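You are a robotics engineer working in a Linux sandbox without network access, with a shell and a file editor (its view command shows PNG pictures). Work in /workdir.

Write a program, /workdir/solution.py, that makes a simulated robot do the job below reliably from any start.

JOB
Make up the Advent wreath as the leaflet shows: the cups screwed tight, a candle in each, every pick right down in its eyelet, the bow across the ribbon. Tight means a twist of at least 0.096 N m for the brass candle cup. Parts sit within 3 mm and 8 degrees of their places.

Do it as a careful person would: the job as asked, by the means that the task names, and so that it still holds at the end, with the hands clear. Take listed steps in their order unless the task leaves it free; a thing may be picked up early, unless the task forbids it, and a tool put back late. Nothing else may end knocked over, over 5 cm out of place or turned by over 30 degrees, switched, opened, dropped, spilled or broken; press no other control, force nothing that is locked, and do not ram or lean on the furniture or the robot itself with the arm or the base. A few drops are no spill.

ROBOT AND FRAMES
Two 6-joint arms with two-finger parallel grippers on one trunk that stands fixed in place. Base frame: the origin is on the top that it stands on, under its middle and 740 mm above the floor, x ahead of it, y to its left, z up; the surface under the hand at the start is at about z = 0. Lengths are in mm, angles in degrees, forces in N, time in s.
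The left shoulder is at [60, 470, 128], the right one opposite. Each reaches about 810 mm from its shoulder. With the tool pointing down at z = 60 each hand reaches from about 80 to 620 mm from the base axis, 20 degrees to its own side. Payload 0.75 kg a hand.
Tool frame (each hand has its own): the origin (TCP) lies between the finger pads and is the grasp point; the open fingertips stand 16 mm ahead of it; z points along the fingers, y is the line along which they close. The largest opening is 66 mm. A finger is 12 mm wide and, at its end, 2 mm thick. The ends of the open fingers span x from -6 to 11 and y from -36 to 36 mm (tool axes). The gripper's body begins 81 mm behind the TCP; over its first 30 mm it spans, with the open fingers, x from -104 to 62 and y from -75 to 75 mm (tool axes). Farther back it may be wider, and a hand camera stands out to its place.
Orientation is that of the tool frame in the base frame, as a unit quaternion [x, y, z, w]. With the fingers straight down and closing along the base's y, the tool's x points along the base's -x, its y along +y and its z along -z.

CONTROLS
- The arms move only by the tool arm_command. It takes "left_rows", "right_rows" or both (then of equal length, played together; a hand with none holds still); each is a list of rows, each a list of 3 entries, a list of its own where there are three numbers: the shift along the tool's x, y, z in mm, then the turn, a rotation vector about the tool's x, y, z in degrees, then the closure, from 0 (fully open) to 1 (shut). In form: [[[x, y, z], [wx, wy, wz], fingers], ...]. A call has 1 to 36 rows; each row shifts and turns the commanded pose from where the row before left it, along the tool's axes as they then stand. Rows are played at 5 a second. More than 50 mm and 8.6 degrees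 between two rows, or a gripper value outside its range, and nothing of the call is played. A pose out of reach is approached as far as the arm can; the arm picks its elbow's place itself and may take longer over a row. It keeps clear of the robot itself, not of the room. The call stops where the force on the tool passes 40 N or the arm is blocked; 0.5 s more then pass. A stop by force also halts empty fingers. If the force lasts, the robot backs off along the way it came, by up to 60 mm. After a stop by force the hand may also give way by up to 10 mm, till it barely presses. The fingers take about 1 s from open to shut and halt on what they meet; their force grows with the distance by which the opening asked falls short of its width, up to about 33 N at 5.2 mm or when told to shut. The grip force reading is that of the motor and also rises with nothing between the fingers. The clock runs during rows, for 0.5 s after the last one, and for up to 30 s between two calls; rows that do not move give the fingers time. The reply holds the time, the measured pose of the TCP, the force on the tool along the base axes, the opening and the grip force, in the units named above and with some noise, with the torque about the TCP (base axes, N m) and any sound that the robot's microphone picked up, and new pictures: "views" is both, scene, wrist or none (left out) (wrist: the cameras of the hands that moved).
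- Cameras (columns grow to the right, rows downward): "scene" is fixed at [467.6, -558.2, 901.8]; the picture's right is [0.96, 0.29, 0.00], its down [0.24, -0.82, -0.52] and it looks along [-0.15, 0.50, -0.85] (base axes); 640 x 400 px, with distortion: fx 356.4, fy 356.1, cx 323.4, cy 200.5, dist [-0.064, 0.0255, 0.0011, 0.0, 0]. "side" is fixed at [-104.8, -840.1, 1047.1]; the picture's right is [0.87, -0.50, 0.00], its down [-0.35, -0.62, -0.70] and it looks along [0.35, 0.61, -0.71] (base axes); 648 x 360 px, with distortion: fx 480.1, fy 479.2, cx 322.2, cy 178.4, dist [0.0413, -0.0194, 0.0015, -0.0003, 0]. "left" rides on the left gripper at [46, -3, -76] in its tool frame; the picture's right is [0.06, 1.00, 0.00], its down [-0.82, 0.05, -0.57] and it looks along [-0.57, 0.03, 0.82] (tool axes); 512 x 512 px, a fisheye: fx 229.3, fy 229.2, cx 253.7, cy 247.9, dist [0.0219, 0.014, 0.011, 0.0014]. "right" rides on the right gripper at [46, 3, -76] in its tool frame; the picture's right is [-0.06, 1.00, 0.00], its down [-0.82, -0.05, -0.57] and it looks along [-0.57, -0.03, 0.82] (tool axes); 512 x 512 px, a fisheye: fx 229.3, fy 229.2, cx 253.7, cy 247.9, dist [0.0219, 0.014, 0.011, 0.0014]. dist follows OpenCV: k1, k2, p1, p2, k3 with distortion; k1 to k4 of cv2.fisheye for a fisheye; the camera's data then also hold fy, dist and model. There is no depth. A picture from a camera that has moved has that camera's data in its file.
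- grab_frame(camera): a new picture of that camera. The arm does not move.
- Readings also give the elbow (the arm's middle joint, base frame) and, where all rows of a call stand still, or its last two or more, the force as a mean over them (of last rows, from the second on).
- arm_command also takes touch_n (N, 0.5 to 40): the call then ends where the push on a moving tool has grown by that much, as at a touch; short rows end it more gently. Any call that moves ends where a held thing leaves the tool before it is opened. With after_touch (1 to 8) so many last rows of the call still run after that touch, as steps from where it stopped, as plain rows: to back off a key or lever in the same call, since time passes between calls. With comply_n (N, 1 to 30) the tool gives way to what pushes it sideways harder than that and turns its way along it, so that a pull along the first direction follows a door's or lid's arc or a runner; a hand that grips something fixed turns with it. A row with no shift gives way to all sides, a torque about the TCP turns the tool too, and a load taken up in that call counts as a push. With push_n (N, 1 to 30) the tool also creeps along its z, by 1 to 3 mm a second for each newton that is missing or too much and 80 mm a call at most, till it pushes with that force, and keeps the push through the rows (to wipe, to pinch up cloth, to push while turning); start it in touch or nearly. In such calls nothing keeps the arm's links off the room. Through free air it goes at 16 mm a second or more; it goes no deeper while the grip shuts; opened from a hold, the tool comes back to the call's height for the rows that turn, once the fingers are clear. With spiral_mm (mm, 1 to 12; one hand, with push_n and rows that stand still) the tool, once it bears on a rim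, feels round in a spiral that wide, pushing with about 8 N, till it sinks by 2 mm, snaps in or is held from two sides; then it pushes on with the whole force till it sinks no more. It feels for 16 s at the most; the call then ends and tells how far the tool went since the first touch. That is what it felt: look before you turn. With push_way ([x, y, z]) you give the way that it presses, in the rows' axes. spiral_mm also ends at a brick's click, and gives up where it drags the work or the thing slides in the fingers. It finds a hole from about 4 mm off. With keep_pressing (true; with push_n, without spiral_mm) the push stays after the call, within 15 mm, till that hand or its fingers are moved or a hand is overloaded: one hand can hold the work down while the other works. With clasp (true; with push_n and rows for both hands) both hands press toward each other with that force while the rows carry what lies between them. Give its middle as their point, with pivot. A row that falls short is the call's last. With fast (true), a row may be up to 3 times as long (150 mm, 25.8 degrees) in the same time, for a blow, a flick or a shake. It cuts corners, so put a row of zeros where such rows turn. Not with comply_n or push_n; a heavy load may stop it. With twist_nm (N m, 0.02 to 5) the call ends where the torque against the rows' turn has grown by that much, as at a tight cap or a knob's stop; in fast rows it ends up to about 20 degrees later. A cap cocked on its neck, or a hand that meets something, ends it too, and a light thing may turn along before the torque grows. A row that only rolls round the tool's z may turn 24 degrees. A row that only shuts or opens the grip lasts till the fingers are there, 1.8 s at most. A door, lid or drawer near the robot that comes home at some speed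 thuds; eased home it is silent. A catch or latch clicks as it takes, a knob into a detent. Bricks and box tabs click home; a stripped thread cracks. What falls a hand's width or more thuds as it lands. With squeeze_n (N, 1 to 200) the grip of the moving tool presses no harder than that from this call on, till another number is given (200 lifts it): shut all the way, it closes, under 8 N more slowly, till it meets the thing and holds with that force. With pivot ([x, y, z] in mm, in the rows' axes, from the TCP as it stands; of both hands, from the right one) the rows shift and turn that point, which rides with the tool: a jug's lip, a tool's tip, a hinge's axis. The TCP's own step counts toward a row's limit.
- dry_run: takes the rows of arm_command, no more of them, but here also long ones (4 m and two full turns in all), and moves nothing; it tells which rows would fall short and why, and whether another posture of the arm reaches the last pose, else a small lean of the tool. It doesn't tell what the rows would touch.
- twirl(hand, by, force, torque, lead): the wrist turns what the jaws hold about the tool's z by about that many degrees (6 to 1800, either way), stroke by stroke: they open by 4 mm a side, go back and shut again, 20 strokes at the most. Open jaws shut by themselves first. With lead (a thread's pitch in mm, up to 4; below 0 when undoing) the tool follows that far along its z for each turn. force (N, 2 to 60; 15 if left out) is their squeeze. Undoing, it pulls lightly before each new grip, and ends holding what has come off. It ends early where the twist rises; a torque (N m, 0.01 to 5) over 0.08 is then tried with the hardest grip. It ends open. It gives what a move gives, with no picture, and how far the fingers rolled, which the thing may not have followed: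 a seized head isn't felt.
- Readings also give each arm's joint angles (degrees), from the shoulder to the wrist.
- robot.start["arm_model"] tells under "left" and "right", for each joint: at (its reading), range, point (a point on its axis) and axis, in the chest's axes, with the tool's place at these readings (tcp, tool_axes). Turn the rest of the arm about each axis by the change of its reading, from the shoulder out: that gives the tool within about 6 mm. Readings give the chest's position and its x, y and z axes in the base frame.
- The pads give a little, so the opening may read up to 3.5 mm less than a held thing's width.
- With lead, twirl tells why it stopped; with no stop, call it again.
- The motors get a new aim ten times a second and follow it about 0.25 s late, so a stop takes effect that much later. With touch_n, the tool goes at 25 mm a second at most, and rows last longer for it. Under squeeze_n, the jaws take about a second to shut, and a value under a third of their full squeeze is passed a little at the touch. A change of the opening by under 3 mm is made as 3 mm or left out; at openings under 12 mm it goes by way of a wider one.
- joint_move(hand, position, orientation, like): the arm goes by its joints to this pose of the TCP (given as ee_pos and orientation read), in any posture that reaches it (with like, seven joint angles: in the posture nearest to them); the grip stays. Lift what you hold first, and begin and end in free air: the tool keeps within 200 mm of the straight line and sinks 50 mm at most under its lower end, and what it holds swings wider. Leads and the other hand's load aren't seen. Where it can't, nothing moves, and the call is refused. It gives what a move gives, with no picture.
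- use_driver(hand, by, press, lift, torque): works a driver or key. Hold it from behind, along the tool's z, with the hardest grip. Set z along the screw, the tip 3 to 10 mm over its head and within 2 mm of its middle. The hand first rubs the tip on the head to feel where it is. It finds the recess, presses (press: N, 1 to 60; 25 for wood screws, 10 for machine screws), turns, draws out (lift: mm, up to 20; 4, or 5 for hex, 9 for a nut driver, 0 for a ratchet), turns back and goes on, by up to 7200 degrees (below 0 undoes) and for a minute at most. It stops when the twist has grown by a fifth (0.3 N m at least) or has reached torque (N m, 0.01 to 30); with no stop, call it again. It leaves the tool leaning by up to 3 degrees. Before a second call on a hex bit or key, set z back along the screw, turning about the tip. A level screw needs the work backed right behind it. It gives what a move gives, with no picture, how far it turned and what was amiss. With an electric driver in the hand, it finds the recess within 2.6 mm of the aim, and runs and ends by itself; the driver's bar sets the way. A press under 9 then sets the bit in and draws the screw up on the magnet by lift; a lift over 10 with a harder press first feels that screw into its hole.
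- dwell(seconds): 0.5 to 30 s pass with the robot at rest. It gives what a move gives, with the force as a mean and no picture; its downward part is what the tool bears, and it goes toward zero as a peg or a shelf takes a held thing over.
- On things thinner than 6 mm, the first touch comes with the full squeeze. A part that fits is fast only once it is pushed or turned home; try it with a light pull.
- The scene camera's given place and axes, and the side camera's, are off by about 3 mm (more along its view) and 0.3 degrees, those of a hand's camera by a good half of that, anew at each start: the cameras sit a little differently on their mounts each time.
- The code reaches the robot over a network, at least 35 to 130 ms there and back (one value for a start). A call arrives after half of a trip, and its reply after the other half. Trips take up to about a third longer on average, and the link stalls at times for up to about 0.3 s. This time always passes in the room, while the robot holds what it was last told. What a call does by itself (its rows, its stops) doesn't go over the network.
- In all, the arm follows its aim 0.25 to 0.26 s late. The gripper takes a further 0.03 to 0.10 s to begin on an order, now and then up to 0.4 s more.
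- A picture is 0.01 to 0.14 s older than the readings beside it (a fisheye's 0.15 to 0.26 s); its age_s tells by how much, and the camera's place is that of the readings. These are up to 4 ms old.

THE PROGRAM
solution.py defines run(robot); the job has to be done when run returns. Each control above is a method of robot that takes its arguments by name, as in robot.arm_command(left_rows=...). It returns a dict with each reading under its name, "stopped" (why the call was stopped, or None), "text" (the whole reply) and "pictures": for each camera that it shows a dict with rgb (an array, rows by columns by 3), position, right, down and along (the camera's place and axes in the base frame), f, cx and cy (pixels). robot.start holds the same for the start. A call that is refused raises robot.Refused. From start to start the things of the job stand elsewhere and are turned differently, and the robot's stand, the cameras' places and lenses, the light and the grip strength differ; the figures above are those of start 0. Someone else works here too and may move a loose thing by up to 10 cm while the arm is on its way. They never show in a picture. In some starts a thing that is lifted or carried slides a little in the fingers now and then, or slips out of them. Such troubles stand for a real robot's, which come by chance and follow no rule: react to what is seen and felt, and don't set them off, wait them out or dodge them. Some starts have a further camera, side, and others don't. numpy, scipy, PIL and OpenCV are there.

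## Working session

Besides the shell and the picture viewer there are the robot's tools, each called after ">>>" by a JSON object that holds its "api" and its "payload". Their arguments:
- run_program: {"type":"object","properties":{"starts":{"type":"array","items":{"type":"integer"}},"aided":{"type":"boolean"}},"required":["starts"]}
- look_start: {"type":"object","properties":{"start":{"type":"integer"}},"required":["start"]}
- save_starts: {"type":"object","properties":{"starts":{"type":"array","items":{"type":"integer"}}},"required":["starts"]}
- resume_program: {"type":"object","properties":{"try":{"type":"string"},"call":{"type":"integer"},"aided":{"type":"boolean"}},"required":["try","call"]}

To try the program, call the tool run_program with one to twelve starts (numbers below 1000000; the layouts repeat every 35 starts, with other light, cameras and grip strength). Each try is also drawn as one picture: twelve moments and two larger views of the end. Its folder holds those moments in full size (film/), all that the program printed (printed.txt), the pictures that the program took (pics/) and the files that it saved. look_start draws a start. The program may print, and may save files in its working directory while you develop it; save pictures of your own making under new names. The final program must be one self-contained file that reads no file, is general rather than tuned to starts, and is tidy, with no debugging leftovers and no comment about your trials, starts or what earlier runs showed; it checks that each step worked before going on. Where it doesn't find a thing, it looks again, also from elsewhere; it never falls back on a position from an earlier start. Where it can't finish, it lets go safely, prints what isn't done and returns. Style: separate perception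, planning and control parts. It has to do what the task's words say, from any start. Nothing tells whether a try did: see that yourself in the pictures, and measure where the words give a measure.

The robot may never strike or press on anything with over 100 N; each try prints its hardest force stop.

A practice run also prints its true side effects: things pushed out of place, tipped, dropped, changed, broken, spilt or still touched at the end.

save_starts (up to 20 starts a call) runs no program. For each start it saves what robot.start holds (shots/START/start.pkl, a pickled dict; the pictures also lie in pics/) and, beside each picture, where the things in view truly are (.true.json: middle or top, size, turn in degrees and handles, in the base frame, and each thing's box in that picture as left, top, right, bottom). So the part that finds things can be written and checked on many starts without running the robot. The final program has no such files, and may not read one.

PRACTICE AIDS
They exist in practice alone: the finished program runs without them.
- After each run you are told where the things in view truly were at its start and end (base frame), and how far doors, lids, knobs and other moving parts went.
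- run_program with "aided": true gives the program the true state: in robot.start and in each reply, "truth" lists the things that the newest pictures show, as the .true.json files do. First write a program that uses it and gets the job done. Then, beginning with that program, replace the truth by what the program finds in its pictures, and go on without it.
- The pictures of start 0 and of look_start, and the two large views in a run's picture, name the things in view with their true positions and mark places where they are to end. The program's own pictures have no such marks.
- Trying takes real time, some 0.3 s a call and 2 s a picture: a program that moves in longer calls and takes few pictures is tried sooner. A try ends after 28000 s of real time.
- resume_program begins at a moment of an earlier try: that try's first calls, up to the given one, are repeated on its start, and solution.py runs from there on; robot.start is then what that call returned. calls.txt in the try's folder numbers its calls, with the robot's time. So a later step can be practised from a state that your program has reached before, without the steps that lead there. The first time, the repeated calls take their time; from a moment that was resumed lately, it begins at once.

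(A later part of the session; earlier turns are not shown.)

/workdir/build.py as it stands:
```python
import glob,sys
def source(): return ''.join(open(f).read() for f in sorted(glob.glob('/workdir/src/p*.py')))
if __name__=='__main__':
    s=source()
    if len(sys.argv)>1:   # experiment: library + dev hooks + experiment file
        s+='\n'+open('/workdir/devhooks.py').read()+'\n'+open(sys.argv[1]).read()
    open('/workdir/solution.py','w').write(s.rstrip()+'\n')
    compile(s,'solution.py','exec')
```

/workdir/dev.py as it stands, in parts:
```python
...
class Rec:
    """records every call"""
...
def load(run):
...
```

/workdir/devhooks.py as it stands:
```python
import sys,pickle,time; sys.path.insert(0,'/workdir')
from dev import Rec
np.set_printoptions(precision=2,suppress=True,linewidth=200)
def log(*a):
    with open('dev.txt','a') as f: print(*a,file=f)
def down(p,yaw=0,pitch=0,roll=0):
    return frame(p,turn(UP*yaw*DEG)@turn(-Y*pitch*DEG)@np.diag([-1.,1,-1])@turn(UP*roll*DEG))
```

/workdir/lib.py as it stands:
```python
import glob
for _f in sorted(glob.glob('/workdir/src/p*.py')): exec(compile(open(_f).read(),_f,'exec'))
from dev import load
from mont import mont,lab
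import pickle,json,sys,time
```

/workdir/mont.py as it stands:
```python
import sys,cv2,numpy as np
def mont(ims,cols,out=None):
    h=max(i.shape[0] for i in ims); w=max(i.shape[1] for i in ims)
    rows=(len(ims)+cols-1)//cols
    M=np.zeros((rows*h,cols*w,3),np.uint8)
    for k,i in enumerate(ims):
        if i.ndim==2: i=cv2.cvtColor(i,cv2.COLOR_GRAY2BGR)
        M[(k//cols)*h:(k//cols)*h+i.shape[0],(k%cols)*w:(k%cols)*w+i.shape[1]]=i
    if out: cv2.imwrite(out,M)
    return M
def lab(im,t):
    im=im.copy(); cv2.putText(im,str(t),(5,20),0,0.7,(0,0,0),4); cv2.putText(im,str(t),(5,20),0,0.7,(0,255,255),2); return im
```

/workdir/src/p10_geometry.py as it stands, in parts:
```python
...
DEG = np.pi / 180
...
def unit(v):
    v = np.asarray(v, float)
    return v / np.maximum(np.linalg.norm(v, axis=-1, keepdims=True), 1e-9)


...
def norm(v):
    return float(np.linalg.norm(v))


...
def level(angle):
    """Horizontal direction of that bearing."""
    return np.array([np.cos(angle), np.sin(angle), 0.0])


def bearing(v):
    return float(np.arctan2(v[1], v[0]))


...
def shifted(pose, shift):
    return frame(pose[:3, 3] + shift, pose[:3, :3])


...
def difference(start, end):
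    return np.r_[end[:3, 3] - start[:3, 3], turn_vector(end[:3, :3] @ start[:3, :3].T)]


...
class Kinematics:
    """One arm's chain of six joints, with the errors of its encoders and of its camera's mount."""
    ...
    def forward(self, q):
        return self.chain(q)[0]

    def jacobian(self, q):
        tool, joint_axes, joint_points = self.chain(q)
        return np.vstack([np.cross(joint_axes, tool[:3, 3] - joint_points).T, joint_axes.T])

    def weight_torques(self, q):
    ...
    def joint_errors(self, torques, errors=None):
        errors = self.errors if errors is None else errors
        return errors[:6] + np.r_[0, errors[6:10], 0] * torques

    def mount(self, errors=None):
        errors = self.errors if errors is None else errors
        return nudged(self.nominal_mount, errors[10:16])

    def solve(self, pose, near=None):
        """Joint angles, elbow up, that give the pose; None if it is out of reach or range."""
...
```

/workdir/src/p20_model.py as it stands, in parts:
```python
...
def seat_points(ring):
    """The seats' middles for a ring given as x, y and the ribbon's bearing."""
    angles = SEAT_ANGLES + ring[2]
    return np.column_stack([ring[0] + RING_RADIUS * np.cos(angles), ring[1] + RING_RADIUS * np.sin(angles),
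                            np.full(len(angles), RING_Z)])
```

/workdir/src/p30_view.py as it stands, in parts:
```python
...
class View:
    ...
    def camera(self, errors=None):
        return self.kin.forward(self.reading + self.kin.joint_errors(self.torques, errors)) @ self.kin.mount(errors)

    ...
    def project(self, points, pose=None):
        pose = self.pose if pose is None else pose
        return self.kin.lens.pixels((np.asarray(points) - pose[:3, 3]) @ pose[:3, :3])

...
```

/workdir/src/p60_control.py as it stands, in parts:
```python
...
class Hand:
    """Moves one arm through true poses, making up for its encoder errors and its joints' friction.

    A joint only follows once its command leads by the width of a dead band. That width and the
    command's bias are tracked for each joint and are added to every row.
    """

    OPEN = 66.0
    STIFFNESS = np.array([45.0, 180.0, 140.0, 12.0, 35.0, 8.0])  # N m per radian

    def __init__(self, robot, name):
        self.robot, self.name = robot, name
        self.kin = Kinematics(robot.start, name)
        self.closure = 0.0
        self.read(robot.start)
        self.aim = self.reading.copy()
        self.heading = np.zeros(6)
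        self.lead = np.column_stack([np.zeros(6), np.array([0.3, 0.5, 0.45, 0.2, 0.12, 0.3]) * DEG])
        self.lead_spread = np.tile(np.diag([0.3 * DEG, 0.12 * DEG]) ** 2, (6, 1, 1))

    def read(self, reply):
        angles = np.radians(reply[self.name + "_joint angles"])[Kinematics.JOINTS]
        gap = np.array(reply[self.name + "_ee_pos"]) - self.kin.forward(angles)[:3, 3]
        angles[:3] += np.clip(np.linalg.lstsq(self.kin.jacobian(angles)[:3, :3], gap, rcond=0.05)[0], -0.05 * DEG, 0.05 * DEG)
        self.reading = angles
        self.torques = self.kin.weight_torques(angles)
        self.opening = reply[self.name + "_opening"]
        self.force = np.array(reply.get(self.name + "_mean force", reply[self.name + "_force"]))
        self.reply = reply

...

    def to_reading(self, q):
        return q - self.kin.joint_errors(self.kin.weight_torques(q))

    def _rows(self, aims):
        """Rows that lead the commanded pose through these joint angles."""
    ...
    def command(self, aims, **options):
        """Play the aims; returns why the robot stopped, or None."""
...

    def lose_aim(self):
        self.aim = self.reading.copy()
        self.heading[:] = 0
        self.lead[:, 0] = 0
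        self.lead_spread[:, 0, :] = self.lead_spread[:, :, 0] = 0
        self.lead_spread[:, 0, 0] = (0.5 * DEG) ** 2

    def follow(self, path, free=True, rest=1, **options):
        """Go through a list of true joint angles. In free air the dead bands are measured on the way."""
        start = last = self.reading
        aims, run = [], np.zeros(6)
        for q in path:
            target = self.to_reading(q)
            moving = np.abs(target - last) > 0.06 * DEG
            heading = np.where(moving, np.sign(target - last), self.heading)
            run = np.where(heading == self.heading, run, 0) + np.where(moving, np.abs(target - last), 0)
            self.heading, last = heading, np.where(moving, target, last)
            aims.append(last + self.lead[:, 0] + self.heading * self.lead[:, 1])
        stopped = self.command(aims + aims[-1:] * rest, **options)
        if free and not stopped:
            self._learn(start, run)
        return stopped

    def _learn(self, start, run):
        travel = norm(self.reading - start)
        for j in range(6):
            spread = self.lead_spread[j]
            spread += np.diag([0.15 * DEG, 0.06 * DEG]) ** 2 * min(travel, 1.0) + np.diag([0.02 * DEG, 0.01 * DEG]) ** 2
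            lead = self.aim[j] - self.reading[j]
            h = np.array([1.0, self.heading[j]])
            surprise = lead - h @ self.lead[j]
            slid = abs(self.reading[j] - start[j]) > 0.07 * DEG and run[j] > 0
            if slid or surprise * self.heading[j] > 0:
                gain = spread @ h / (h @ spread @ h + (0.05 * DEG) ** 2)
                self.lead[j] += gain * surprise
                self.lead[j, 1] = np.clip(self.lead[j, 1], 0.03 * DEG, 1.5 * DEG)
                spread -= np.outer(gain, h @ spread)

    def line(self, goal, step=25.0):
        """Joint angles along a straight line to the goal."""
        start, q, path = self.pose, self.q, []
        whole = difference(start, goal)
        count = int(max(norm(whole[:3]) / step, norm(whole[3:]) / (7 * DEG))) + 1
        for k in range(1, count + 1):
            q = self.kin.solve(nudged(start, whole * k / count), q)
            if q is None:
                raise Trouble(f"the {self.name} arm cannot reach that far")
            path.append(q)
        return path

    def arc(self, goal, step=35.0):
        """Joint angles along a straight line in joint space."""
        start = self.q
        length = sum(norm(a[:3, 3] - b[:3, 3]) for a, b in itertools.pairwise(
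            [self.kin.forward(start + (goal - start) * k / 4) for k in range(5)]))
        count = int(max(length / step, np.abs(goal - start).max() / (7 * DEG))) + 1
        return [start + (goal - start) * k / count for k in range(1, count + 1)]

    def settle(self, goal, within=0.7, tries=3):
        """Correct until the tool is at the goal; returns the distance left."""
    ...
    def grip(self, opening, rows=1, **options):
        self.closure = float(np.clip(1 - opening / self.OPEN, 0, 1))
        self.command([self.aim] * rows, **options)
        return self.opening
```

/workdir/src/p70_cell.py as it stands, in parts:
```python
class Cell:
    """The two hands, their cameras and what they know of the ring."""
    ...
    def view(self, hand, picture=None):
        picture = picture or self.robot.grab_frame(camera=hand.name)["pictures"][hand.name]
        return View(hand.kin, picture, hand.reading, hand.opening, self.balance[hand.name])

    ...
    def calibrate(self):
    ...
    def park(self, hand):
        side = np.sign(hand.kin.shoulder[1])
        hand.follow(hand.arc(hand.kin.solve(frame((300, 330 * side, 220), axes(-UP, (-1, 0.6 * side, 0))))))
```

```bash
cd /workdir; cat > e2.py <<'E'
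def run(robot):
    r=Rec(robot); R=Hand(r,'right'); K=R.kin
    sag=np.array([0,.2,.2,0,0,0])*DEG
    p=K.forward(K.home+sag*R.torques)[:3,3]; R.aim=K.solve(down(p),K.home); log('T0',p)
    D=[]
    def rec(tag): D.append((tag,R.aim.copy(),R.reading.copy(),np.radians(R.reply['right_joint angles'])[K.JOINTS],R.torques,R.force,R.reply['time_s']))
    rec('s')
    for g in (down([380,-100,150],45),down([250,-300,150],30,30,20)):
        q0=K.solve(g); R.command(R.arc(q0)); rec('go')
        for k in range(3): R.command([R.aim]*2); rec('wait')
        w=np.r_[np.arange(0,2,.2),np.arange(2,-2,-.2),np.arange(-2,2,.4),np.arange(2,-2,-1),np.arange(-2,2,1),2,-2,2,-2,0]
        for a in w: R.command([q0+a*DEG*np.array([1,1,-1,1,1,1])]); rec('w')
    for g in (down([330,-150,170],45),down([250,-250,150],30,20,20),down([330,-150,170],45)):
        R.read(r.joint_move(hand='right',position=g[:3,3].tolist(),orientation=Rotation.from_matrix(g[:3,:3]).as_quat().tolist())); R.aim=K.solve(g); rec('jm'); log(R.reply['text'][:300])
        q0=R.aim.copy()
        for a in (0,1,2,1,0,-1,-2,-1,0): R.command([q0+a*DEG*np.array([1,1,-1,1,1,1])]); rec('j')
    pickle.dump(D,open('D.pkl','wb'))
E
python build.py e2.py
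```

```text
(no output)
```

>>> {"api": "run_program", "payload": {"starts": [0,1], "aided": true}}

```text
start 0: the program ran to its end; ended at 119 s after 144 calls; force stops 0; side effects: none; picture: runs/007_start0/film.png
truly, at the start (base frame, mm): fir ring middle [376.0, -64.0, 32.0], turned -94.0 degrees; advent candle middle [470.0, 110.0, 63.0], turned -94.0 degrees; advent candle middle [474.0, 170.0, 63.0], turned -94.0 degrees; advent candle middle [478.0, 230.0, 63.0], turned -94.0 degrees; advent candle middle [481.0, 290.0, 63.0], turned -94.0 degrees; red bauble pick middle [453.0, -272.0, 38.0], turned -33.0 degrees; pine cone pick middle [423.0, -338.0, 45.0], turned -94.0 degrees; gold bauble pick middle [418.0, -418.0, 40.0], turned -94.0 degrees; gold bauble pick middle [338.0, -252.0, 40.0], turned -94.0 degrees; red bauble pick middle [333.0, -332.0, 40.0], turned -94.0 degrees; pine cone pick middle [299.0, -398.0, 43.0], turned -85.0 degrees; stiff bow pick middle [164.0, -303.0, 18.0], turned 3.0 degrees; brass candle cup middle [377.0, 136.0, 28.0], turned -94.0 degrees; brass candle cup middle [408.0, 198.0, 28.0], turned -17.0 degrees; brass candle cup middle [306.0, 149.0, 28.0], turned -2.0 degrees; brass candle cup middle [203.0, 306.0, 20.0], turned 167.0 degrees
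truly, at the end (base frame, mm): fir ring middle [376.0, -64.0, 32.0], turned -94.0 degrees; advent candle middle [470.0, 110.0, 63.0], turned -94.0 degrees; advent candle middle [474.0, 170.0, 63.0], turned -94.0 degrees; advent candle middle [478.0, 230.0, 63.0], turned -94.0 degrees; advent candle middle [481.0, 290.0, 63.0], turned -94.0 degrees; red bauble pick middle [453.0, -272.0, 38.0], turned -33.0 degrees; pine cone pick middle [423.0, -338.0, 45.0], turned -94.0 degrees; gold bauble pick middle [418.0, -418.0, 40.0], turned -94.0 degrees; gold bauble pick middle [338.0, -252.0, 40.0], turned -94.0 degrees; red bauble pick middle [333.0, -332.0, 40.0], turned -94.0 degrees; pine cone pick middle [299.0, -398.0, 43.0], turned -85.0 degrees; stiff bow pick middle [164.0, -303.0, 18.0], turned 3.0 degrees; brass candle cup middle [377.0, 136.0, 28.0], turned -94.0 degrees; brass candle cup middle [408.0, 198.0, 28.0], turned -17.0 degrees; brass candle cup middle [306.0, 149.0, 28.0], turned -2.0 degrees; brass candle cup middle [203.0, 306.0, 20.0], turned 167.0 degrees

start 1: the program ran to its end; ended at 132 s after 144 calls; force stops 0; side effects: none; picture: runs/007_start1/film.png
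truly, at the start (base frame, mm): fir ring middle [359.0, -42.0, 32.0], turned 1.0 degrees; advent candle middle [455.0, 168.0, 63.0], turned -90.0 degrees; advent candle middle [454.0, 228.0, 63.0], turned -90.0 degrees; advent candle middle [454.0, 288.0, 63.0], turned -90.0 degrees; advent candle middle [453.0, 348.0, 63.0], turned -90.0 degrees; red bauble pick middle [437.0, -202.0, 40.0], turned -90.0 degrees; pine cone pick middle [438.0, -282.0, 45.0], turned -90.0 degrees; gold bauble pick middle [473.0, -365.0, 38.0], turned -100.0 degrees; gold bauble pick middle [347.0, -203.0, 40.0], turned -90.0 degrees; red bauble pick middle [348.0, -283.0, 40.0], turned -90.0 degrees; pine cone pick middle [349.0, -363.0, 45.0], turned -90.0 degrees; stiff bow pick middle [206.0, -284.0, 30.0], turned 68.0 degrees; brass candle cup middle [344.0, 205.0, 28.0], turned 148.0 degrees; brass candle cup middle [379.0, 327.0, 28.0], turned 170.0 degrees; brass candle cup middle [194.0, 210.0, 28.0], turned 54.0 degrees; brass candle cup middle [217.0, 317.0, 28.0], turned 124.0 degrees
truly, at the end (base frame, mm): fir ring middle [359.0, -42.0, 32.0], turned 1.0 degrees; advent candle middle [455.0, 168.0, 63.0], turned -90.0 degrees; advent candle middle [454.0, 228.0, 63.0], turned -90.0 degrees; advent candle middle [454.0, 288.0, 63.0], turned -90.0 degrees; advent candle middle [453.0, 348.0, 63.0], turned -90.0 degrees; red bauble pick middle [437.0, -202.0, 40.0], turned -90.0 degrees; pine cone pick middle [438.0, -282.0, 45.0], turned -90.0 degrees; gold bauble pick middle [473.0, -365.0, 38.0], turned -100.0 degrees; gold bauble pick middle [347.0, -203.0, 40.0], turned -90.0 degrees; red bauble pick middle [348.0, -283.0, 40.0], turned -90.0 degrees; pine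 cone pick middle [349.0, -363.0, 45.0], turned -90.0 degrees; stiff bow pick middle [206.0, -284.0, 30.0], turned 68.0 degrees; brass candle cup middle [344.0, 205.0, 28.0], turned 148.0 degrees; brass candle cup middle [379.0, 327.0, 28.0], turned 170.0 degrees; brass candle cup middle [194.0, 210.0, 28.0], turned 54.0 degrees; brass candle cup middle [217.0, 317.0, 28.0], turned 124.0 degrees
```

```bash
cd /workdir; cat > plot.py <<'E'
import numpy as np,cv2
def plot(series,w=380,h=260,title='',xl=None,yl=None):
    im=np.full((h,w,3),255,np.uint8); P=np.vstack([np.column_stack(s[:2]) for s in series])
    lo,hi=P.min(0).astype(float),P.max(0).astype(float)
    if xl: lo[0],hi[0]=xl
    if yl: lo[1],hi[1]=yl
    hi=np.maximum(hi,lo+1e-6)
    f=lambda x,y:(int(40+(x-lo[0])/(hi[0]-lo[0])*(w-50)),int(h-20-(y-lo[1])/(hi[1]-lo[1])*(h-40)))
    cols=[(200,0,0),(0,0,200),(0,150,0),(150,0,150),(0,140,200),(90,90,90),(160,160,0)]
    for t in np.linspace(0,1,5):
        x,y=lo+(hi-lo)*t; cv2.line(im,f(lo[0],y),f(hi[0],y),(225,)*3); cv2.line(im,f(x,lo[1]),f(x,hi[1]),(225,)*3)
        cv2.putText(im,'%.3g'%y,(0,f(x,y)[1]+4),0,.38,(0,0,0)); cv2.putText(im,'%.3g'%x,(f(x,y)[0]-12,h-5),0,.38,(0,0,0))
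    for k,s in enumerate(series):
        pts=[f(x,y) for x,y in zip(*s[:2])]
        for i,p in enumerate(pts):
            cv2.circle(im,p,2,cols[k%7],-1)
            if i and len(s)==2: cv2.line(im,pts[i-1],p,cols[k%7],1)
    cv2.putText(im,title,(45,14),0,.5,(0,0,0)); return im
E
cat > t6.py <<'E'
from lib import *
from plot import plot
np.set_printoptions(precision=2,suppress=True,linewidth=200)
ims=[]
for s in (0,1):
    D=pickle.load(open(f'runs/007_start{s}/D.pkl','rb'))
    for d in D:
        if d[0] in('s','go','wait','jm'): print(d[0],(d[1]-d[3])/DEG,d[4][1:3],d[6])
    W=[d for d in D if d[0]=='w']; n=len(W)//2
    for w in (W[:n],W[n:]):
        A=np.array([d[1] for d in w])/DEG; Q=np.array([d[3] for d in w])/DEG
        for j in range(6): ims.append(plot([(A[a:b,j]-A[0,j],A[a:b,j]-Q[a:b,j]) for a,b in((0,31),(30,41),(40,49),(48,53))],w=300,h=240,title=f's{s} j{j}'))
mont(ims,6,'v/a.png')
E
python t6.py; cat runs/007_start0/dev.txt
```

```text
s [ 0.04 -1.09  3.7  -0.06 -3.87  0.4 ] [5.54 3.28] 0.0
go [-0.66 -0.28  2.62  0.01 -3.79 -0.4 ] [6.8  3.33] 2.0
wait [-0.56 -0.38  2.62  0.01 -3.79 -0.3 ] [6.8  3.33] 3.0
wait [-0.56 -0.38  2.62  0.01 -3.79 -0.3 ] [6.8  3.33] 3.9
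wait [-0.56 -0.38  2.62  0.01 -3.79 -0.3 ] [6.8  3.33] 4.9
go [ 0.7   0.49  3.   -1.88 -3.79  3.45] [1.14 3.54] 49.2
wait [ 0.7   0.59  2.7  -1.88 -3.59  3.45] [1.13 3.54] 50.2
wait [ 0.7   0.59  2.7  -1.88 -3.59  3.45] [1.13 3.54] 51.1
wait [ 0.7   0.59  2.7  -1.88 -3.59  3.45] [1.13 3.54] 52.1
jm [ 0.24 -0.27 -1.08  0.31  0.1  -0.6 ] [5.52 3.29] 94.7
jm [ 0.32 -1.01  0.13 -0.19 -0.43  0.24] [2.37 3.34] 103.2
jm [-0.16 -0.17 -1.18  0.01  0.2  -0.4 ] [5.51 3.29] 111.7
s [-0.03 -1.49  4.63  0.04 -4.51  0.33] [5.99 3.22] 0.0
go [-0.37  0.    3.69  0.1  -4.25 -0.11] [6.78 3.34] 2.0
wait [-0.27 -0.1   3.69  0.1  -4.15  0.19] [6.79 3.34] 3.1
wait [-0.27 -0.1   3.69  0.1  -4.15  0.19] [6.79 3.34] 4.1
wait [-0.27 -0.1   3.69  0.1  -4.15  0.19] [6.79 3.34] 5.2
go [ 0.48  0.6   3.74 -1.67 -5.06  3.04] [1.13 3.55] 54.7
wait [ 0.48  0.8   3.54 -1.47 -4.96  2.94] [1.12 3.55] 55.7
wait [ 0.48  0.8   3.54 -1.47 -4.96  2.94] [1.12 3.55] 56.8
wait [ 0.48  0.8   3.54 -1.47 -4.96  2.94] [1.12 3.55] 57.8
jm [ 0.43 -0.18 -1.32  0.11  0.24 -0.21] [5.51 3.29] 105.5
jm [ 0.22 -0.91  0.17  0.   -0.49  0.14] [2.36 3.34] 114.9
jm [-0.37 -0.18 -1.32  0.21  0.34 -0.61] [5.51 3.29] 124.4
T0 [ 321.35 -143.09  217.87]
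time_s: 94.7
left_ee_pos: [336.7, 104.2, 228.5]
left_orientation: [0.004, 1.0, 0.008, -0.007]
left_force: [1.6, -0.8, 0.8]
left_ft_torque: [0.06, 0.0, 0.0]
left_opening: 65.9
left_grasp_force: 0.0
left_joint angles: [52.9, 21.6, 0.0, 60.1, 0.1, 99.5, 52.4]
left_elbow: [160.0, 338.0, 384.9]
right_ee_
time_s: 103.2
left_ee_pos: [336.7, 104.2, 228.5]
left_orientation: [0.004, 1.0, 0.008, -0.007]
left_force: [0.9, -1.7, 1.0]
left_ft_torque: [0.05, 0.01, 0.02]
left_opening: 65.9
left_grasp_force: 0.1
left_joint angles: [52.9, 21.6, 0.0, 60.1, 0.1, 99.5, 52.4]
left_elbow: [160.0, 338.0, 384.9]
right_
time_s: 111.7
left_ee_pos: [336.7, 104.2, 228.5]
left_orientation: [0.004, 1.0, 0.008, -0.007]
left_force: [0.6, -1.8, 0.6]
left_ft_torque: [0.03, 0.06, -0.02]
left_opening: 65.9
left_grasp_force: 0.0
left_joint angles: [52.9, 21.6, 0.0, 60.1, 0.1, 99.5, 52.4]
left_elbow: [160.0, 338.0, 384.9]
right
```

View /workdir/v/a.png

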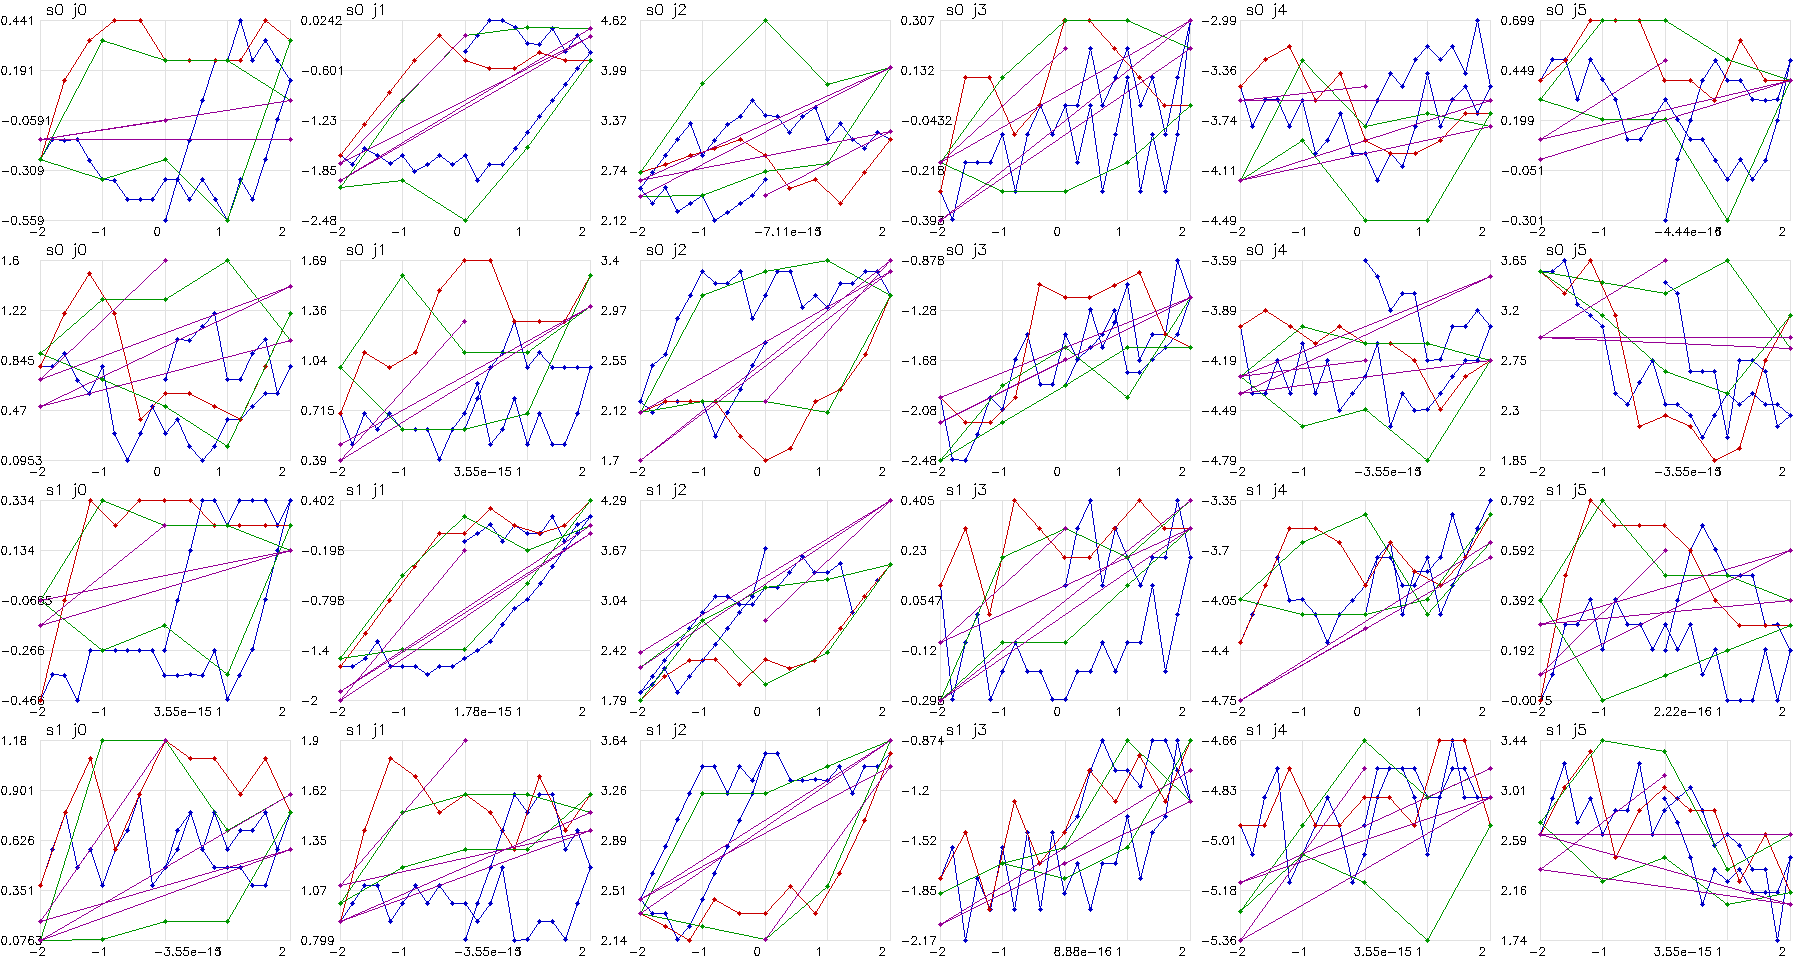

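```bash
cd /workdir; cat > e2.py <<'E'
def run(robot):
    r=Rec(robot); R=Hand(r,'right'); K=R.kin
    sag=-np.array([0,.2,.2,0,0,0])*DEG
    p=K.forward(K.home+sag*R.torques)[:3,3]; R.aim=K.solve(down(p),K.home); log('T0',p)
    D=[]
    def rec(tag): D.append((tag,R.aim.copy(),R.reading.copy(),np.radians(R.reply['right_joint angles'])[K.JOINTS],R.torques,R.force,R.reply['time_s']))
    rec('s')
    g=down([300,-200,150],40,20,20)
    q0=K.solve(g); R.command(R.arc(q0)); rec('go')
    w=np.r_[np.arange(0,3,.3),np.arange(3,-3,-.3),np.arange(-3,0.1,.3)]
    for rest in (1,2,4):
        for a in w: R.command([q0+a*DEG*np.array([1,1,-1,1,1,1])]*rest); rec('w')
    for a in w: R.command([K.solve(shifted(g,[0,0,a*5]))]*2); rec('w')
    pickle.dump(D,open('D.pkl','wb'))
E
python build.py e2.py
cat > t6.py <<'E'
from lib import *
from plot import plot
np.set_printoptions(precision=2,suppress=True,linewidth=200)
ims=[]
D=pickle.load(open(f'runs/008_start0/D.pkl','rb'))
W=[d for d in D if d[0]=='w']; n=len(W)//4
for k in range(4):
    w=W[k*n:k*n+n]
    A=np.array([d[1] for d in w])/DEG; Q=np.array([d[3] for d in w])/DEG
    for j in range(6): ims.append(plot([(np.arange(n),A[:,j]-Q[:,j])],w=300,h=240,title=f'k{k} j{j}'))
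mont(ims,6,'v/a.png')
E
```

```text
(no output)
```

>>> {"api": "run_program", "payload": {"starts": [0], "aided": true}}

```text
start 0: the program ran to its end; ended at 167 s after 165 calls; force stops 0; side effects: none; picture: runs/008_start0/film.png
truly, at the start (base frame, mm): fir ring middle [376.0, -64.0, 32.0], turned -94.0 degrees; advent candle middle [470.0, 110.0, 63.0], turned -94.0 degrees; advent candle middle [474.0, 170.0, 63.0], turned -94.0 degrees; advent candle middle [478.0, 230.0, 63.0], turned -94.0 degrees; advent candle middle [481.0, 290.0, 63.0], turned -94.0 degrees; red bauble pick middle [453.0, -272.0, 38.0], turned -33.0 degrees; pine cone pick middle [423.0, -338.0, 45.0], turned -94.0 degrees; gold bauble pick middle [418.0, -418.0, 40.0], turned -94.0 degrees; gold bauble pick middle [338.0, -252.0, 40.0], turned -94.0 degrees; red bauble pick middle [333.0, -332.0, 40.0], turned -94.0 degrees; pine cone pick middle [299.0, -398.0, 43.0], turned -85.0 degrees; stiff bow pick middle [164.0, -303.0, 18.0], turned 3.0 degrees; brass candle cup middle [377.0, 136.0, 28.0], turned -94.0 degrees; brass candle cup middle [408.0, 198.0, 28.0], turned -17.0 degrees; brass candle cup middle [306.0, 149.0, 28.0], turned -2.0 degrees; brass candle cup middle [203.0, 306.0, 20.0], turned 167.0 degrees
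truly, at the end (base frame, mm): fir ring middle [376.0, -64.0, 32.0], turned -94.0 degrees; advent candle middle [470.0, 110.0, 63.0], turned -94.0 degrees; advent candle middle [474.0, 170.0, 63.0], turned -94.0 degrees; advent candle middle [478.0, 230.0, 63.0], turned -94.0 degrees; advent candle middle [481.0, 290.0, 63.0], turned -94.0 degrees; red bauble pick middle [453.0, -272.0, 38.0], turned -33.0 degrees; pine cone pick middle [423.0, -338.0, 45.0], turned -94.0 degrees; gold bauble pick middle [418.0, -418.0, 40.0], turned -94.0 degrees; gold bauble pick middle [338.0, -252.0, 40.0], turned -94.0 degrees; red bauble pick middle [333.0, -332.0, 40.0], turned -94.0 degrees; pine cone pick middle [299.0, -398.0, 43.0], turned -85.0 degrees; stiff bow pick middle [164.0, -303.0, 18.0], turned 3.0 degrees; brass candle cup middle [377.0, 136.0, 28.0], turned -94.0 degrees; brass candle cup middle [408.0, 198.0, 28.0], turned -17.0 degrees; brass candle cup middle [306.0, 149.0, 28.0], turned -2.0 degrees; brass candle cup middle [203.0, 306.0, 20.0], turned 167.0 degrees
```

```bash
cd /workdir; python t6.py; head -1 runs/008_start0/dev.txt
```

```text
T0 [ 321.45 -142.96  240.8 ]
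```

View /workdir/v/a.png

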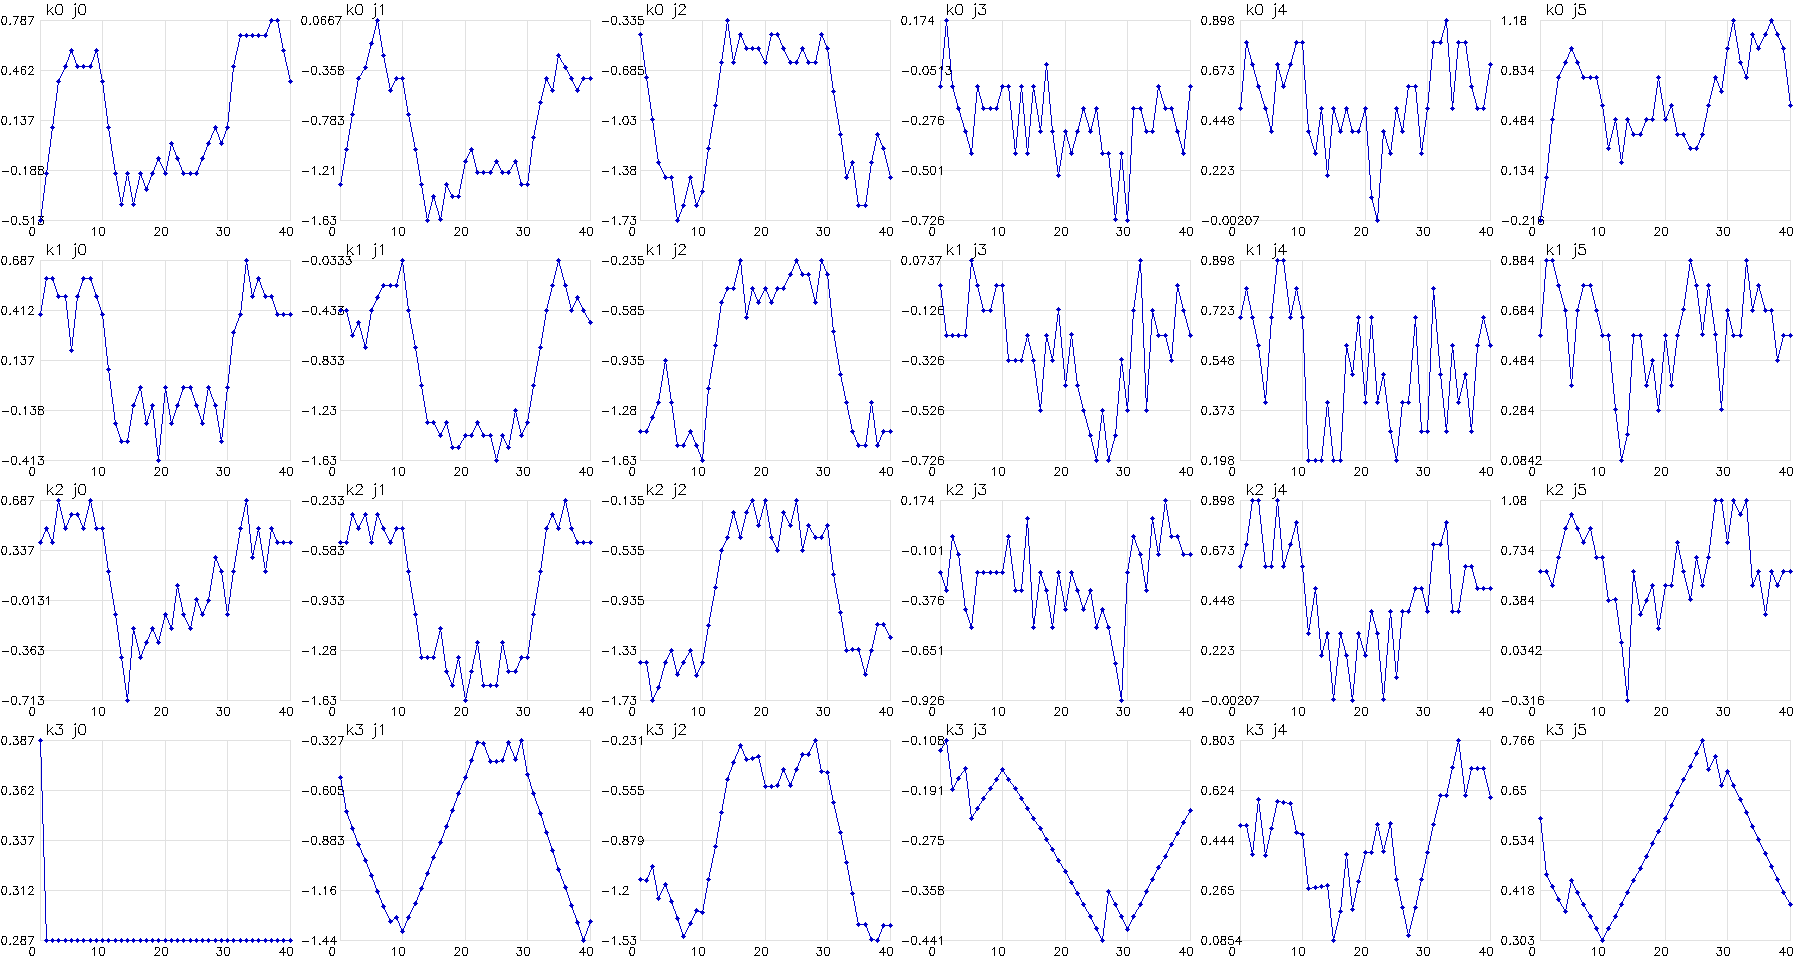

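```bash
cd /workdir; cat > t7.py <<'E'
from lib import *
from plot import plot
np.set_printoptions(precision=2,suppress=True,linewidth=200)
ims=[]
D=pickle.load(open(f'runs/008_start0/D.pkl','rb')); K=Kinematics(load('008')[0][3],'right')
W=[d for d in D if d[0]=='w']; n=len(W)//4
for k in range(4):
    w=W[k*n:k*n+n]
    E=np.array([difference(K.forward(d[1]),K.forward(d[2])) for d in w])/[1,1,1,DEG,DEG,DEG]
    for j in range(6): ims.append(plot([(np.arange(n),E[:,j])],w=300,h=240,title=f'k{k} '+'x y z rx ry rz'.split()[j]))
mont(ims,6,'v/a.png')
E
python t7.py
```

```text
(no output)
```

View /workdir/v/a.png

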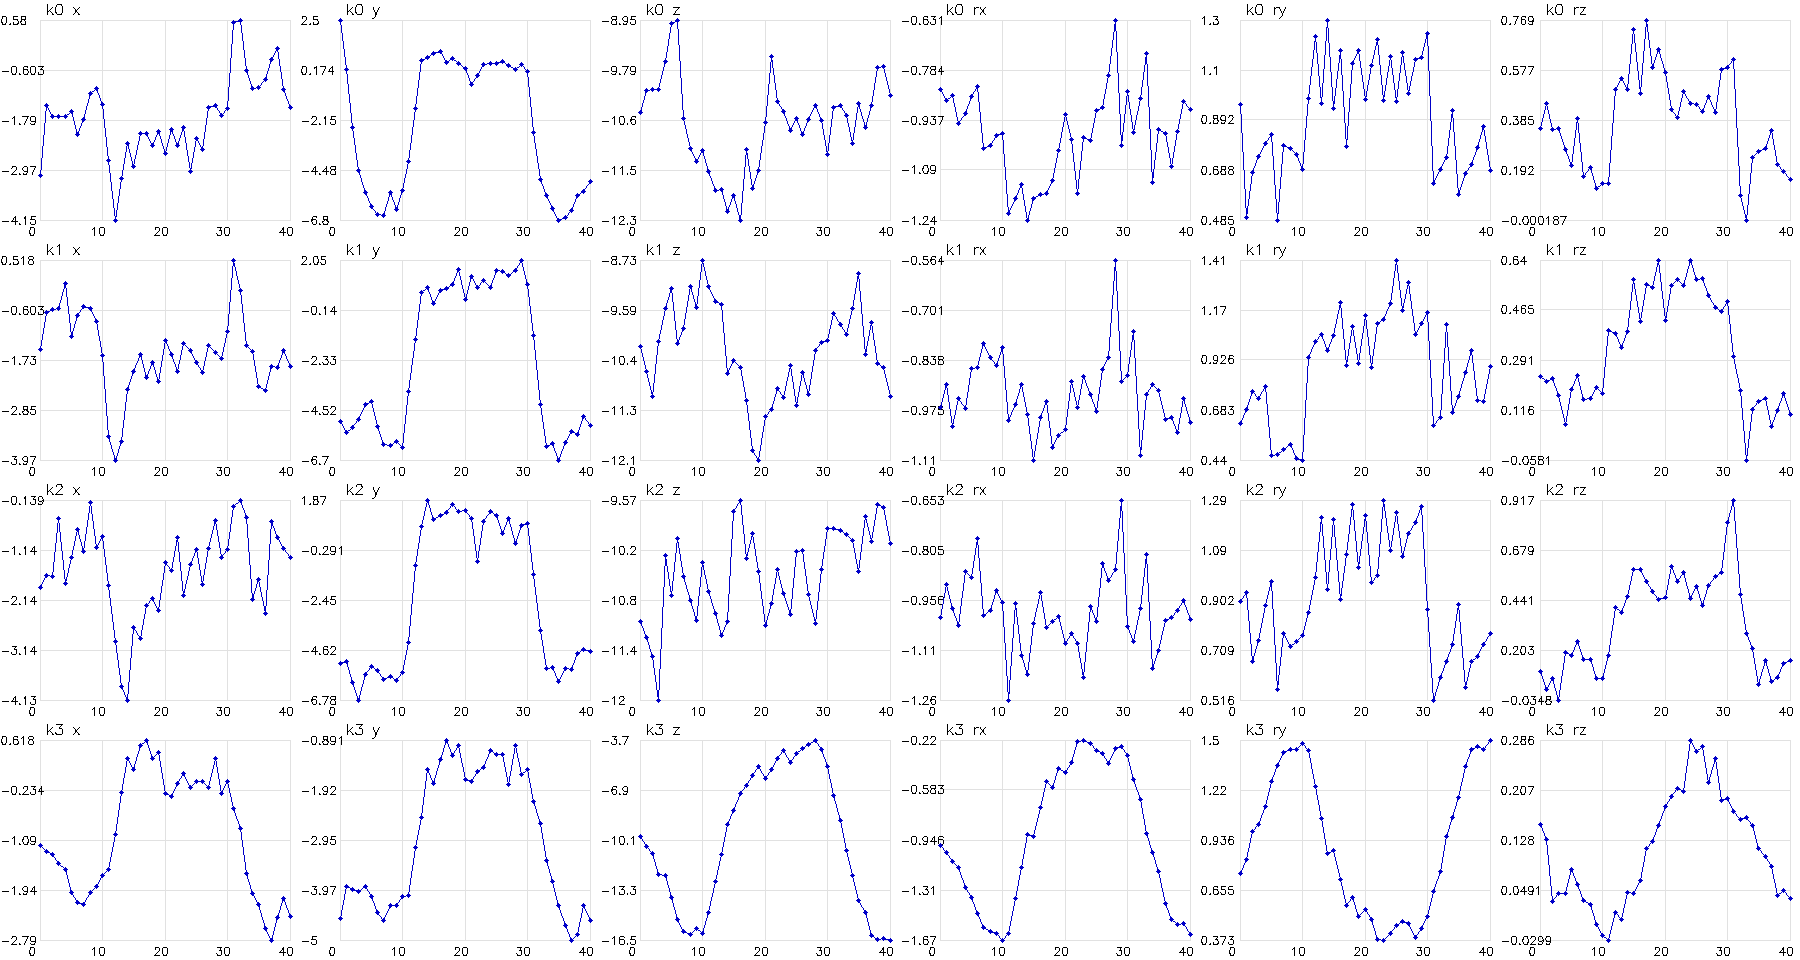

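```bash
cd /workdir; cat > t6.py <<'E'
from lib import *
np.set_printoptions(precision=2,suppress=True,linewidth=200)
for s in (0,1):
    D=pickle.load(open(f'runs/007_start{s}/D.pkl','rb'))
    J=[d for d in D if d[0]=='j']
    for k in range(3):
        L=np.array([(d[1]-d[3])/DEG for d in J[k*9:k*9+9]])*[1,1,-1,1,1,1]
        up=L[[2,8]].mean(0); dn=L[[5,6]].mean(0)
        print(J[k*9][4],'mid',(up+dn)/2*[1,1,-1,1,1,1],'half',(up-dn)/2)
E
python t6.py
```

```text
[ 0.    5.52  3.29  0.01  0.1  -0.  ] mid [-0.06 -1.17 -0.3   0.11 -0.13 -0.  ] half [0.2  0.65 0.47 0.25 0.18 0.1 ]
[0.   2.36 3.34 0.16 0.25 0.01] mid [-0.1  -0.54 -0.57  0.06 -0.08 -0.19] half [0.28 0.42 0.65 0.2  0.3  0.22]
[ 0.    5.52  3.3   0.01  0.1  -0.  ] mid [-0.04 -0.97 -0.55 -0.04 -0.03 -0.  ] half [0.28 0.65 0.47 0.1  0.03 0.25]
[ 0.    5.51  3.29  0.01  0.1  -0.  ] mid [-0.02 -0.85 -0.67  0.08 -0.03 -0.04] half [0.35 0.62 0.5  0.02 0.08 0.47]
[0.   2.36 3.34 0.16 0.25 0.01] mid [ 0.14 -0.48 -0.5  -0.1  -0.24  0.19] half [0.38 0.43 0.62 0.15 0.25 0.25]
[ 0.    5.52  3.29  0.01  0.1  -0.  ] mid [-0.12 -1.08 -0.39  0.13 -0.08 -0.16] half [0.35 0.65 0.52 0.07 0.13 0.4 ]
```

```bash
cd /workdir; python - <<'E'
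import re
s=open('src/p60_control.py').read()
a=s.index('    OPEN = 66.0'); b=s.index('    def read(self')
s=s[:a]+'''    OPEN = 66.0
    STIFFNESS = np.array([43.0, 290.0, 300.0, 10.0, 37.0, 10.4])  # N m per radian
    DEAD_BAND = np.array([0.31, 0.26, 0.53, 0.13, 0.13, 0.3]) * DEG
    DEAD_BAND_PER_LOAD = np.array([0, 0.07, 0, 0, 0, 0]) * DEG

    def __init__(self, robot, name):
        self.robot, self.name = robot, name
        self.kin = Kinematics(robot.start, name)
        self.closure = 0.0
        self.read(robot.start)
        self.lead = np.column_stack([np.zeros(6), self.DEAD_BAND])
        self.lead_spread = np.tile(np.diag([0.3 * DEG, 0.06 * DEG]) ** 2, (6, 1, 1))
        self.lose_aim()

'''+s[b:]
a=s.index('    def lose_aim'); b=s.index('    def line(self')
s=s[:a]+'''    def lose_aim(self):
        """Take up the command again from the readings, after a call that has changed it."""
        self.aim = self.reading - self.torques / self.STIFFNESS
        self.heading = np.zeros(6)
        self.lead[:, 0] = 0
        self.lead_spread[:, 0, :] = self.lead_spread[:, :, 0] = 0
        self.lead_spread[:, 0, 0] = (0.5 * DEG) ** 2

    def renew_aim(self):
        """In free air: set the command to a known pose where the hand is."""
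        self.lose_aim()
        pose = self.kin.forward(self.aim)
        self.read(self.robot.joint_move(hand=self.name, position=pose[:3, 3].tolist(), like=self.reply[self.name + "_joint angles"],
                                        orientation=Rotation.from_matrix(pose[:3, :3]).as_quat().tolist()))

    def _lead(self, torques):
        """How far the command must lead the joints, under their weight and in their present heading."""
        width = self.lead[:, 1] + self.DEAD_BAND_PER_LOAD * np.abs(torques)
        return self.lead[:, 0] - torques / self.STIFFNESS + self.heading * width

    def follow(self, path, free=True, rest=1, push=None, **options):
        """Go through a list of true joint angles, adding a push if given. In free air the leads are measured."""
        start = last = self.reading
        aims = []
        for q in path:
            torques = self.kin.weight_torques(q)
            target = q - self.kin.joint_errors(torques)
            moving = np.abs(target - last) > 0.05 * DEG
            self.heading, last = np.where(moving, np.sign(target - last), self.heading), np.where(moving, target, last)
            aims.append(last + self._lead(torques))
            if push is not None:
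                aims[-1] += self.kin.jacobian(q)[:3].T @ push / 1000 / self.STIFFNESS
        stopped = self.command(aims + aims[-1:] * rest, **options)
        if free and not stopped:
            self._learn(start)
        return stopped

    def _learn(self, start):
        travel = min(norm(self.reading - start), 1.0)
        surprises = self.aim - self.reading - self._lead(self.torques)
        for j, surprise in enumerate(surprises):
            spread = self.lead_spread[j]
            spread += np.diag([0.12 * DEG, 0.004 * DEG]) ** 2 + np.diag([0.15 * DEG, 0.02 * DEG]) ** 2 * travel
            h = np.array([1.0, self.heading[j]])
            if abs(self.reading[j] - start[j]) > 0.07 * DEG and self.heading[j] or surprise * self.heading[j] > 0:
                gain = spread @ h / (h @ spread @ h + (0.05 * DEG) ** 2)
                self.lead[j] += gain * surprise
                self.lead[j, 1] = np.clip(self.lead[j, 1], 0.5 * self.DEAD_BAND[j], 2 * self.DEAD_BAND[j])
                spread -= np.outer(gain, h @ spread)

'''+s[b:]
s=s.replace('''    def to_reading(self, q):
        return q - self.kin.joint_errors(self.kin.weight_torques(q))

''','')
open('src/p60_control.py','w').write(s)
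E
mkdir -p cache
cat >> devhooks.py <<'E'
import os
def aided_cell(robot):
    """calibrated cell, cached by start; the ring is tied to the truth"""
    r=Rec(robot); c=Cell(r); st=robot.start
    for h in (c.left,c.right): h.renew_aim()
    key='/workdir/cache/%d_%d_%d.pkl'%(st['pictures']['left']['rgb'].astype(int).sum()//100000,st['left_ee_pos'][0],st['right_ee_pos'][1])
    if os.path.exists(key):
        c.ring,c.left.kin.errors,c.right.kin.errors=pickle.load(open(key,'rb')); c.park(c.left); c.park(c.right)
    else:
        c.calibrate()
        tr=[t for t in st['truth'] if t['name']=='fir ring'][0]; true=np.array(tr['centre'][:2])-2*level(c.ring[2])[:2]
        kins=[c.left.kin,c.right.kin]
        def misfit(v):
            P=seat_points(np.r_[true,v[0]]); E={id(k):v[1+16*i:17+16*i]*k.ERROR_SPREAD for i,k in enumerate(kins)}
            return np.r_[np.concatenate([w.project(P[list(f)],w.camera(E[id(w.kin)]))-list(f.values()) for w,f in c.sightings]).ravel()/1.2,v[1:]]
        f=least_squares(misfit,np.concatenate([[c.ring[2]]]+[k.errors/k.ERROR_SPREAD for k in kins]),loss='soft_l1',max_nfev=25)
        for i,k in enumerate(kins): k.errors=f.x[1+16*i:17+16*i]*k.ERROR_SPREAD
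        c.ring=np.r_[true,f.x[0]]; log('tied',np.sqrt(np.mean(f.fun[:-32]**2))*1.2)
        pickle.dump((c.ring,c.left.kin.errors,c.right.kin.errors),open(key,'wb'))
    c.truth=st['truth']
    return r,c
def things(c,name): return [t for t in c.truth if name in t['name']]
def goto(h,g,step=35): h.follow(h.arc(h.kin.solve(g,h.q),step))
def outward(h,p): return bearing(np.array(p[:2])-h.kin.shoulder[:2])/DEG
def state(h,tag=''):
    log(h.robot.n,tag,h.name[0],h.pose[:3,3],'F',h.force,'T',h.reply[h.name+'_ft_torque'],'op',h.opening,h.reply[h.name+'_grasp_force'],h.reply['stopped'])
def extra(h):
    log('   >>',' | '.join(l for l in h.reply['text'].split('\n') if not l.startswith(('left_','right_','chest','time_s'))))
def snap(c,h,tag=''):
    v=c.view(h); log(h.robot.n,'pic',h.name,tag)
    with open('views.pkl','ab') as f: pickle.dump((h.robot.n,h.name,tag,v.pose,c.left.pose,c.right.pose),f)
    return v
def look_from(c,h,target,pitch,dist=110,yaw=None,tag=''):
    """camera looks at the target through its upper, free field"""
    yaw=outward(h,target) if yaw is None else yaw
    g=down([0,0,0],yaw,pitch); cam=g@h.kin.mount()
    ray=cam[:3,:3]@unit([0,-.35,1]); g=shifted(g,np.array(target)-ray*dist-cam[:3,3])
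    goto(h,g); h.follow([h.q],rest=1); return snap(c,h,tag)
E
cat > e3.py <<'E'
def run(robot):
    r,c=aided_cell(robot); L,R=c.left,c.right
    cups=sorted([t for t in things(c,'cup') if t['tilt']==0 and t['centre'][2]==28],key=lambda t:t['centre'][1])
    p=np.array(cups[0]['centre'],float); yaw=outward(L,p)
    g=down([*p[:2],110],yaw); goto(L,g); L.settle(g); snap(c,L,'over cup')
    g=down([*p[:2],60],yaw); L.follow(L.line(g,10)); state(L); L.settle(g); state(L)
    g=down([*p[:2],12+27],yaw); L.follow(L.line(g,5)); state(L,'at cup'); snap(c,L,'at cup')
    L.grip(0,6); state(L,'gripped'); snap(c,L,'gripped')
    L.follow(L.line(shifted(g,[0,0,90]),15)); snap(c,L,'lifted')
    show=np.r_[c.ring[0]-60,c.ring[1]+60,210]
    goto(L,down(show,outward(L,show))); state(L,'show')
    look_from(c,R,show-[0,0,20],75,130,tag='cup side')
    look_from(c,R,show-[0,0,20],100,130,tag='cup below')
    c.park(R)
    S=seat_points(c.ring)[:4]; s=S[np.argmin(np.linalg.norm(S-L.kin.shoulder,axis=1))]; yaw=outward(L,s); log('seat',s)
    g=down([*s[:2],45+27+30],yaw); goto(L,g); state(L); L.settle(g); state(L); snap(c,L,'over stud')
    look_from(c,R,s+[0,0,10],50,200,tag='over stud')
    for z in (18,12,9,7,5,3,1,-1,-3):
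        L.follow(L.line(down([*s[:2],45+27+z],yaw),3),free=z>8); state(L,z)
        if z in (9,3): snap(c,R); snap(c,L)
    snap(c,R); snap(c,L)
    for k in range(3):
        L.read(r.twirl(hand='left',by=360,force=15,torque=0.15,lead=1.0)); state(L,'twirl'); extra(L); snap(c,R)
        log([t for t in r.grab_frame(camera='left')['truth'] if 'cup' in t['name'] or 'ring' in t['name']])
    L.closure=0; L.lose_aim(); L.follow(L.line(shifted(L.pose,[0,0,60]),10)); snap(c,L); snap(c,R)
E
python build.py e3.py
```

```text
(no output)
```

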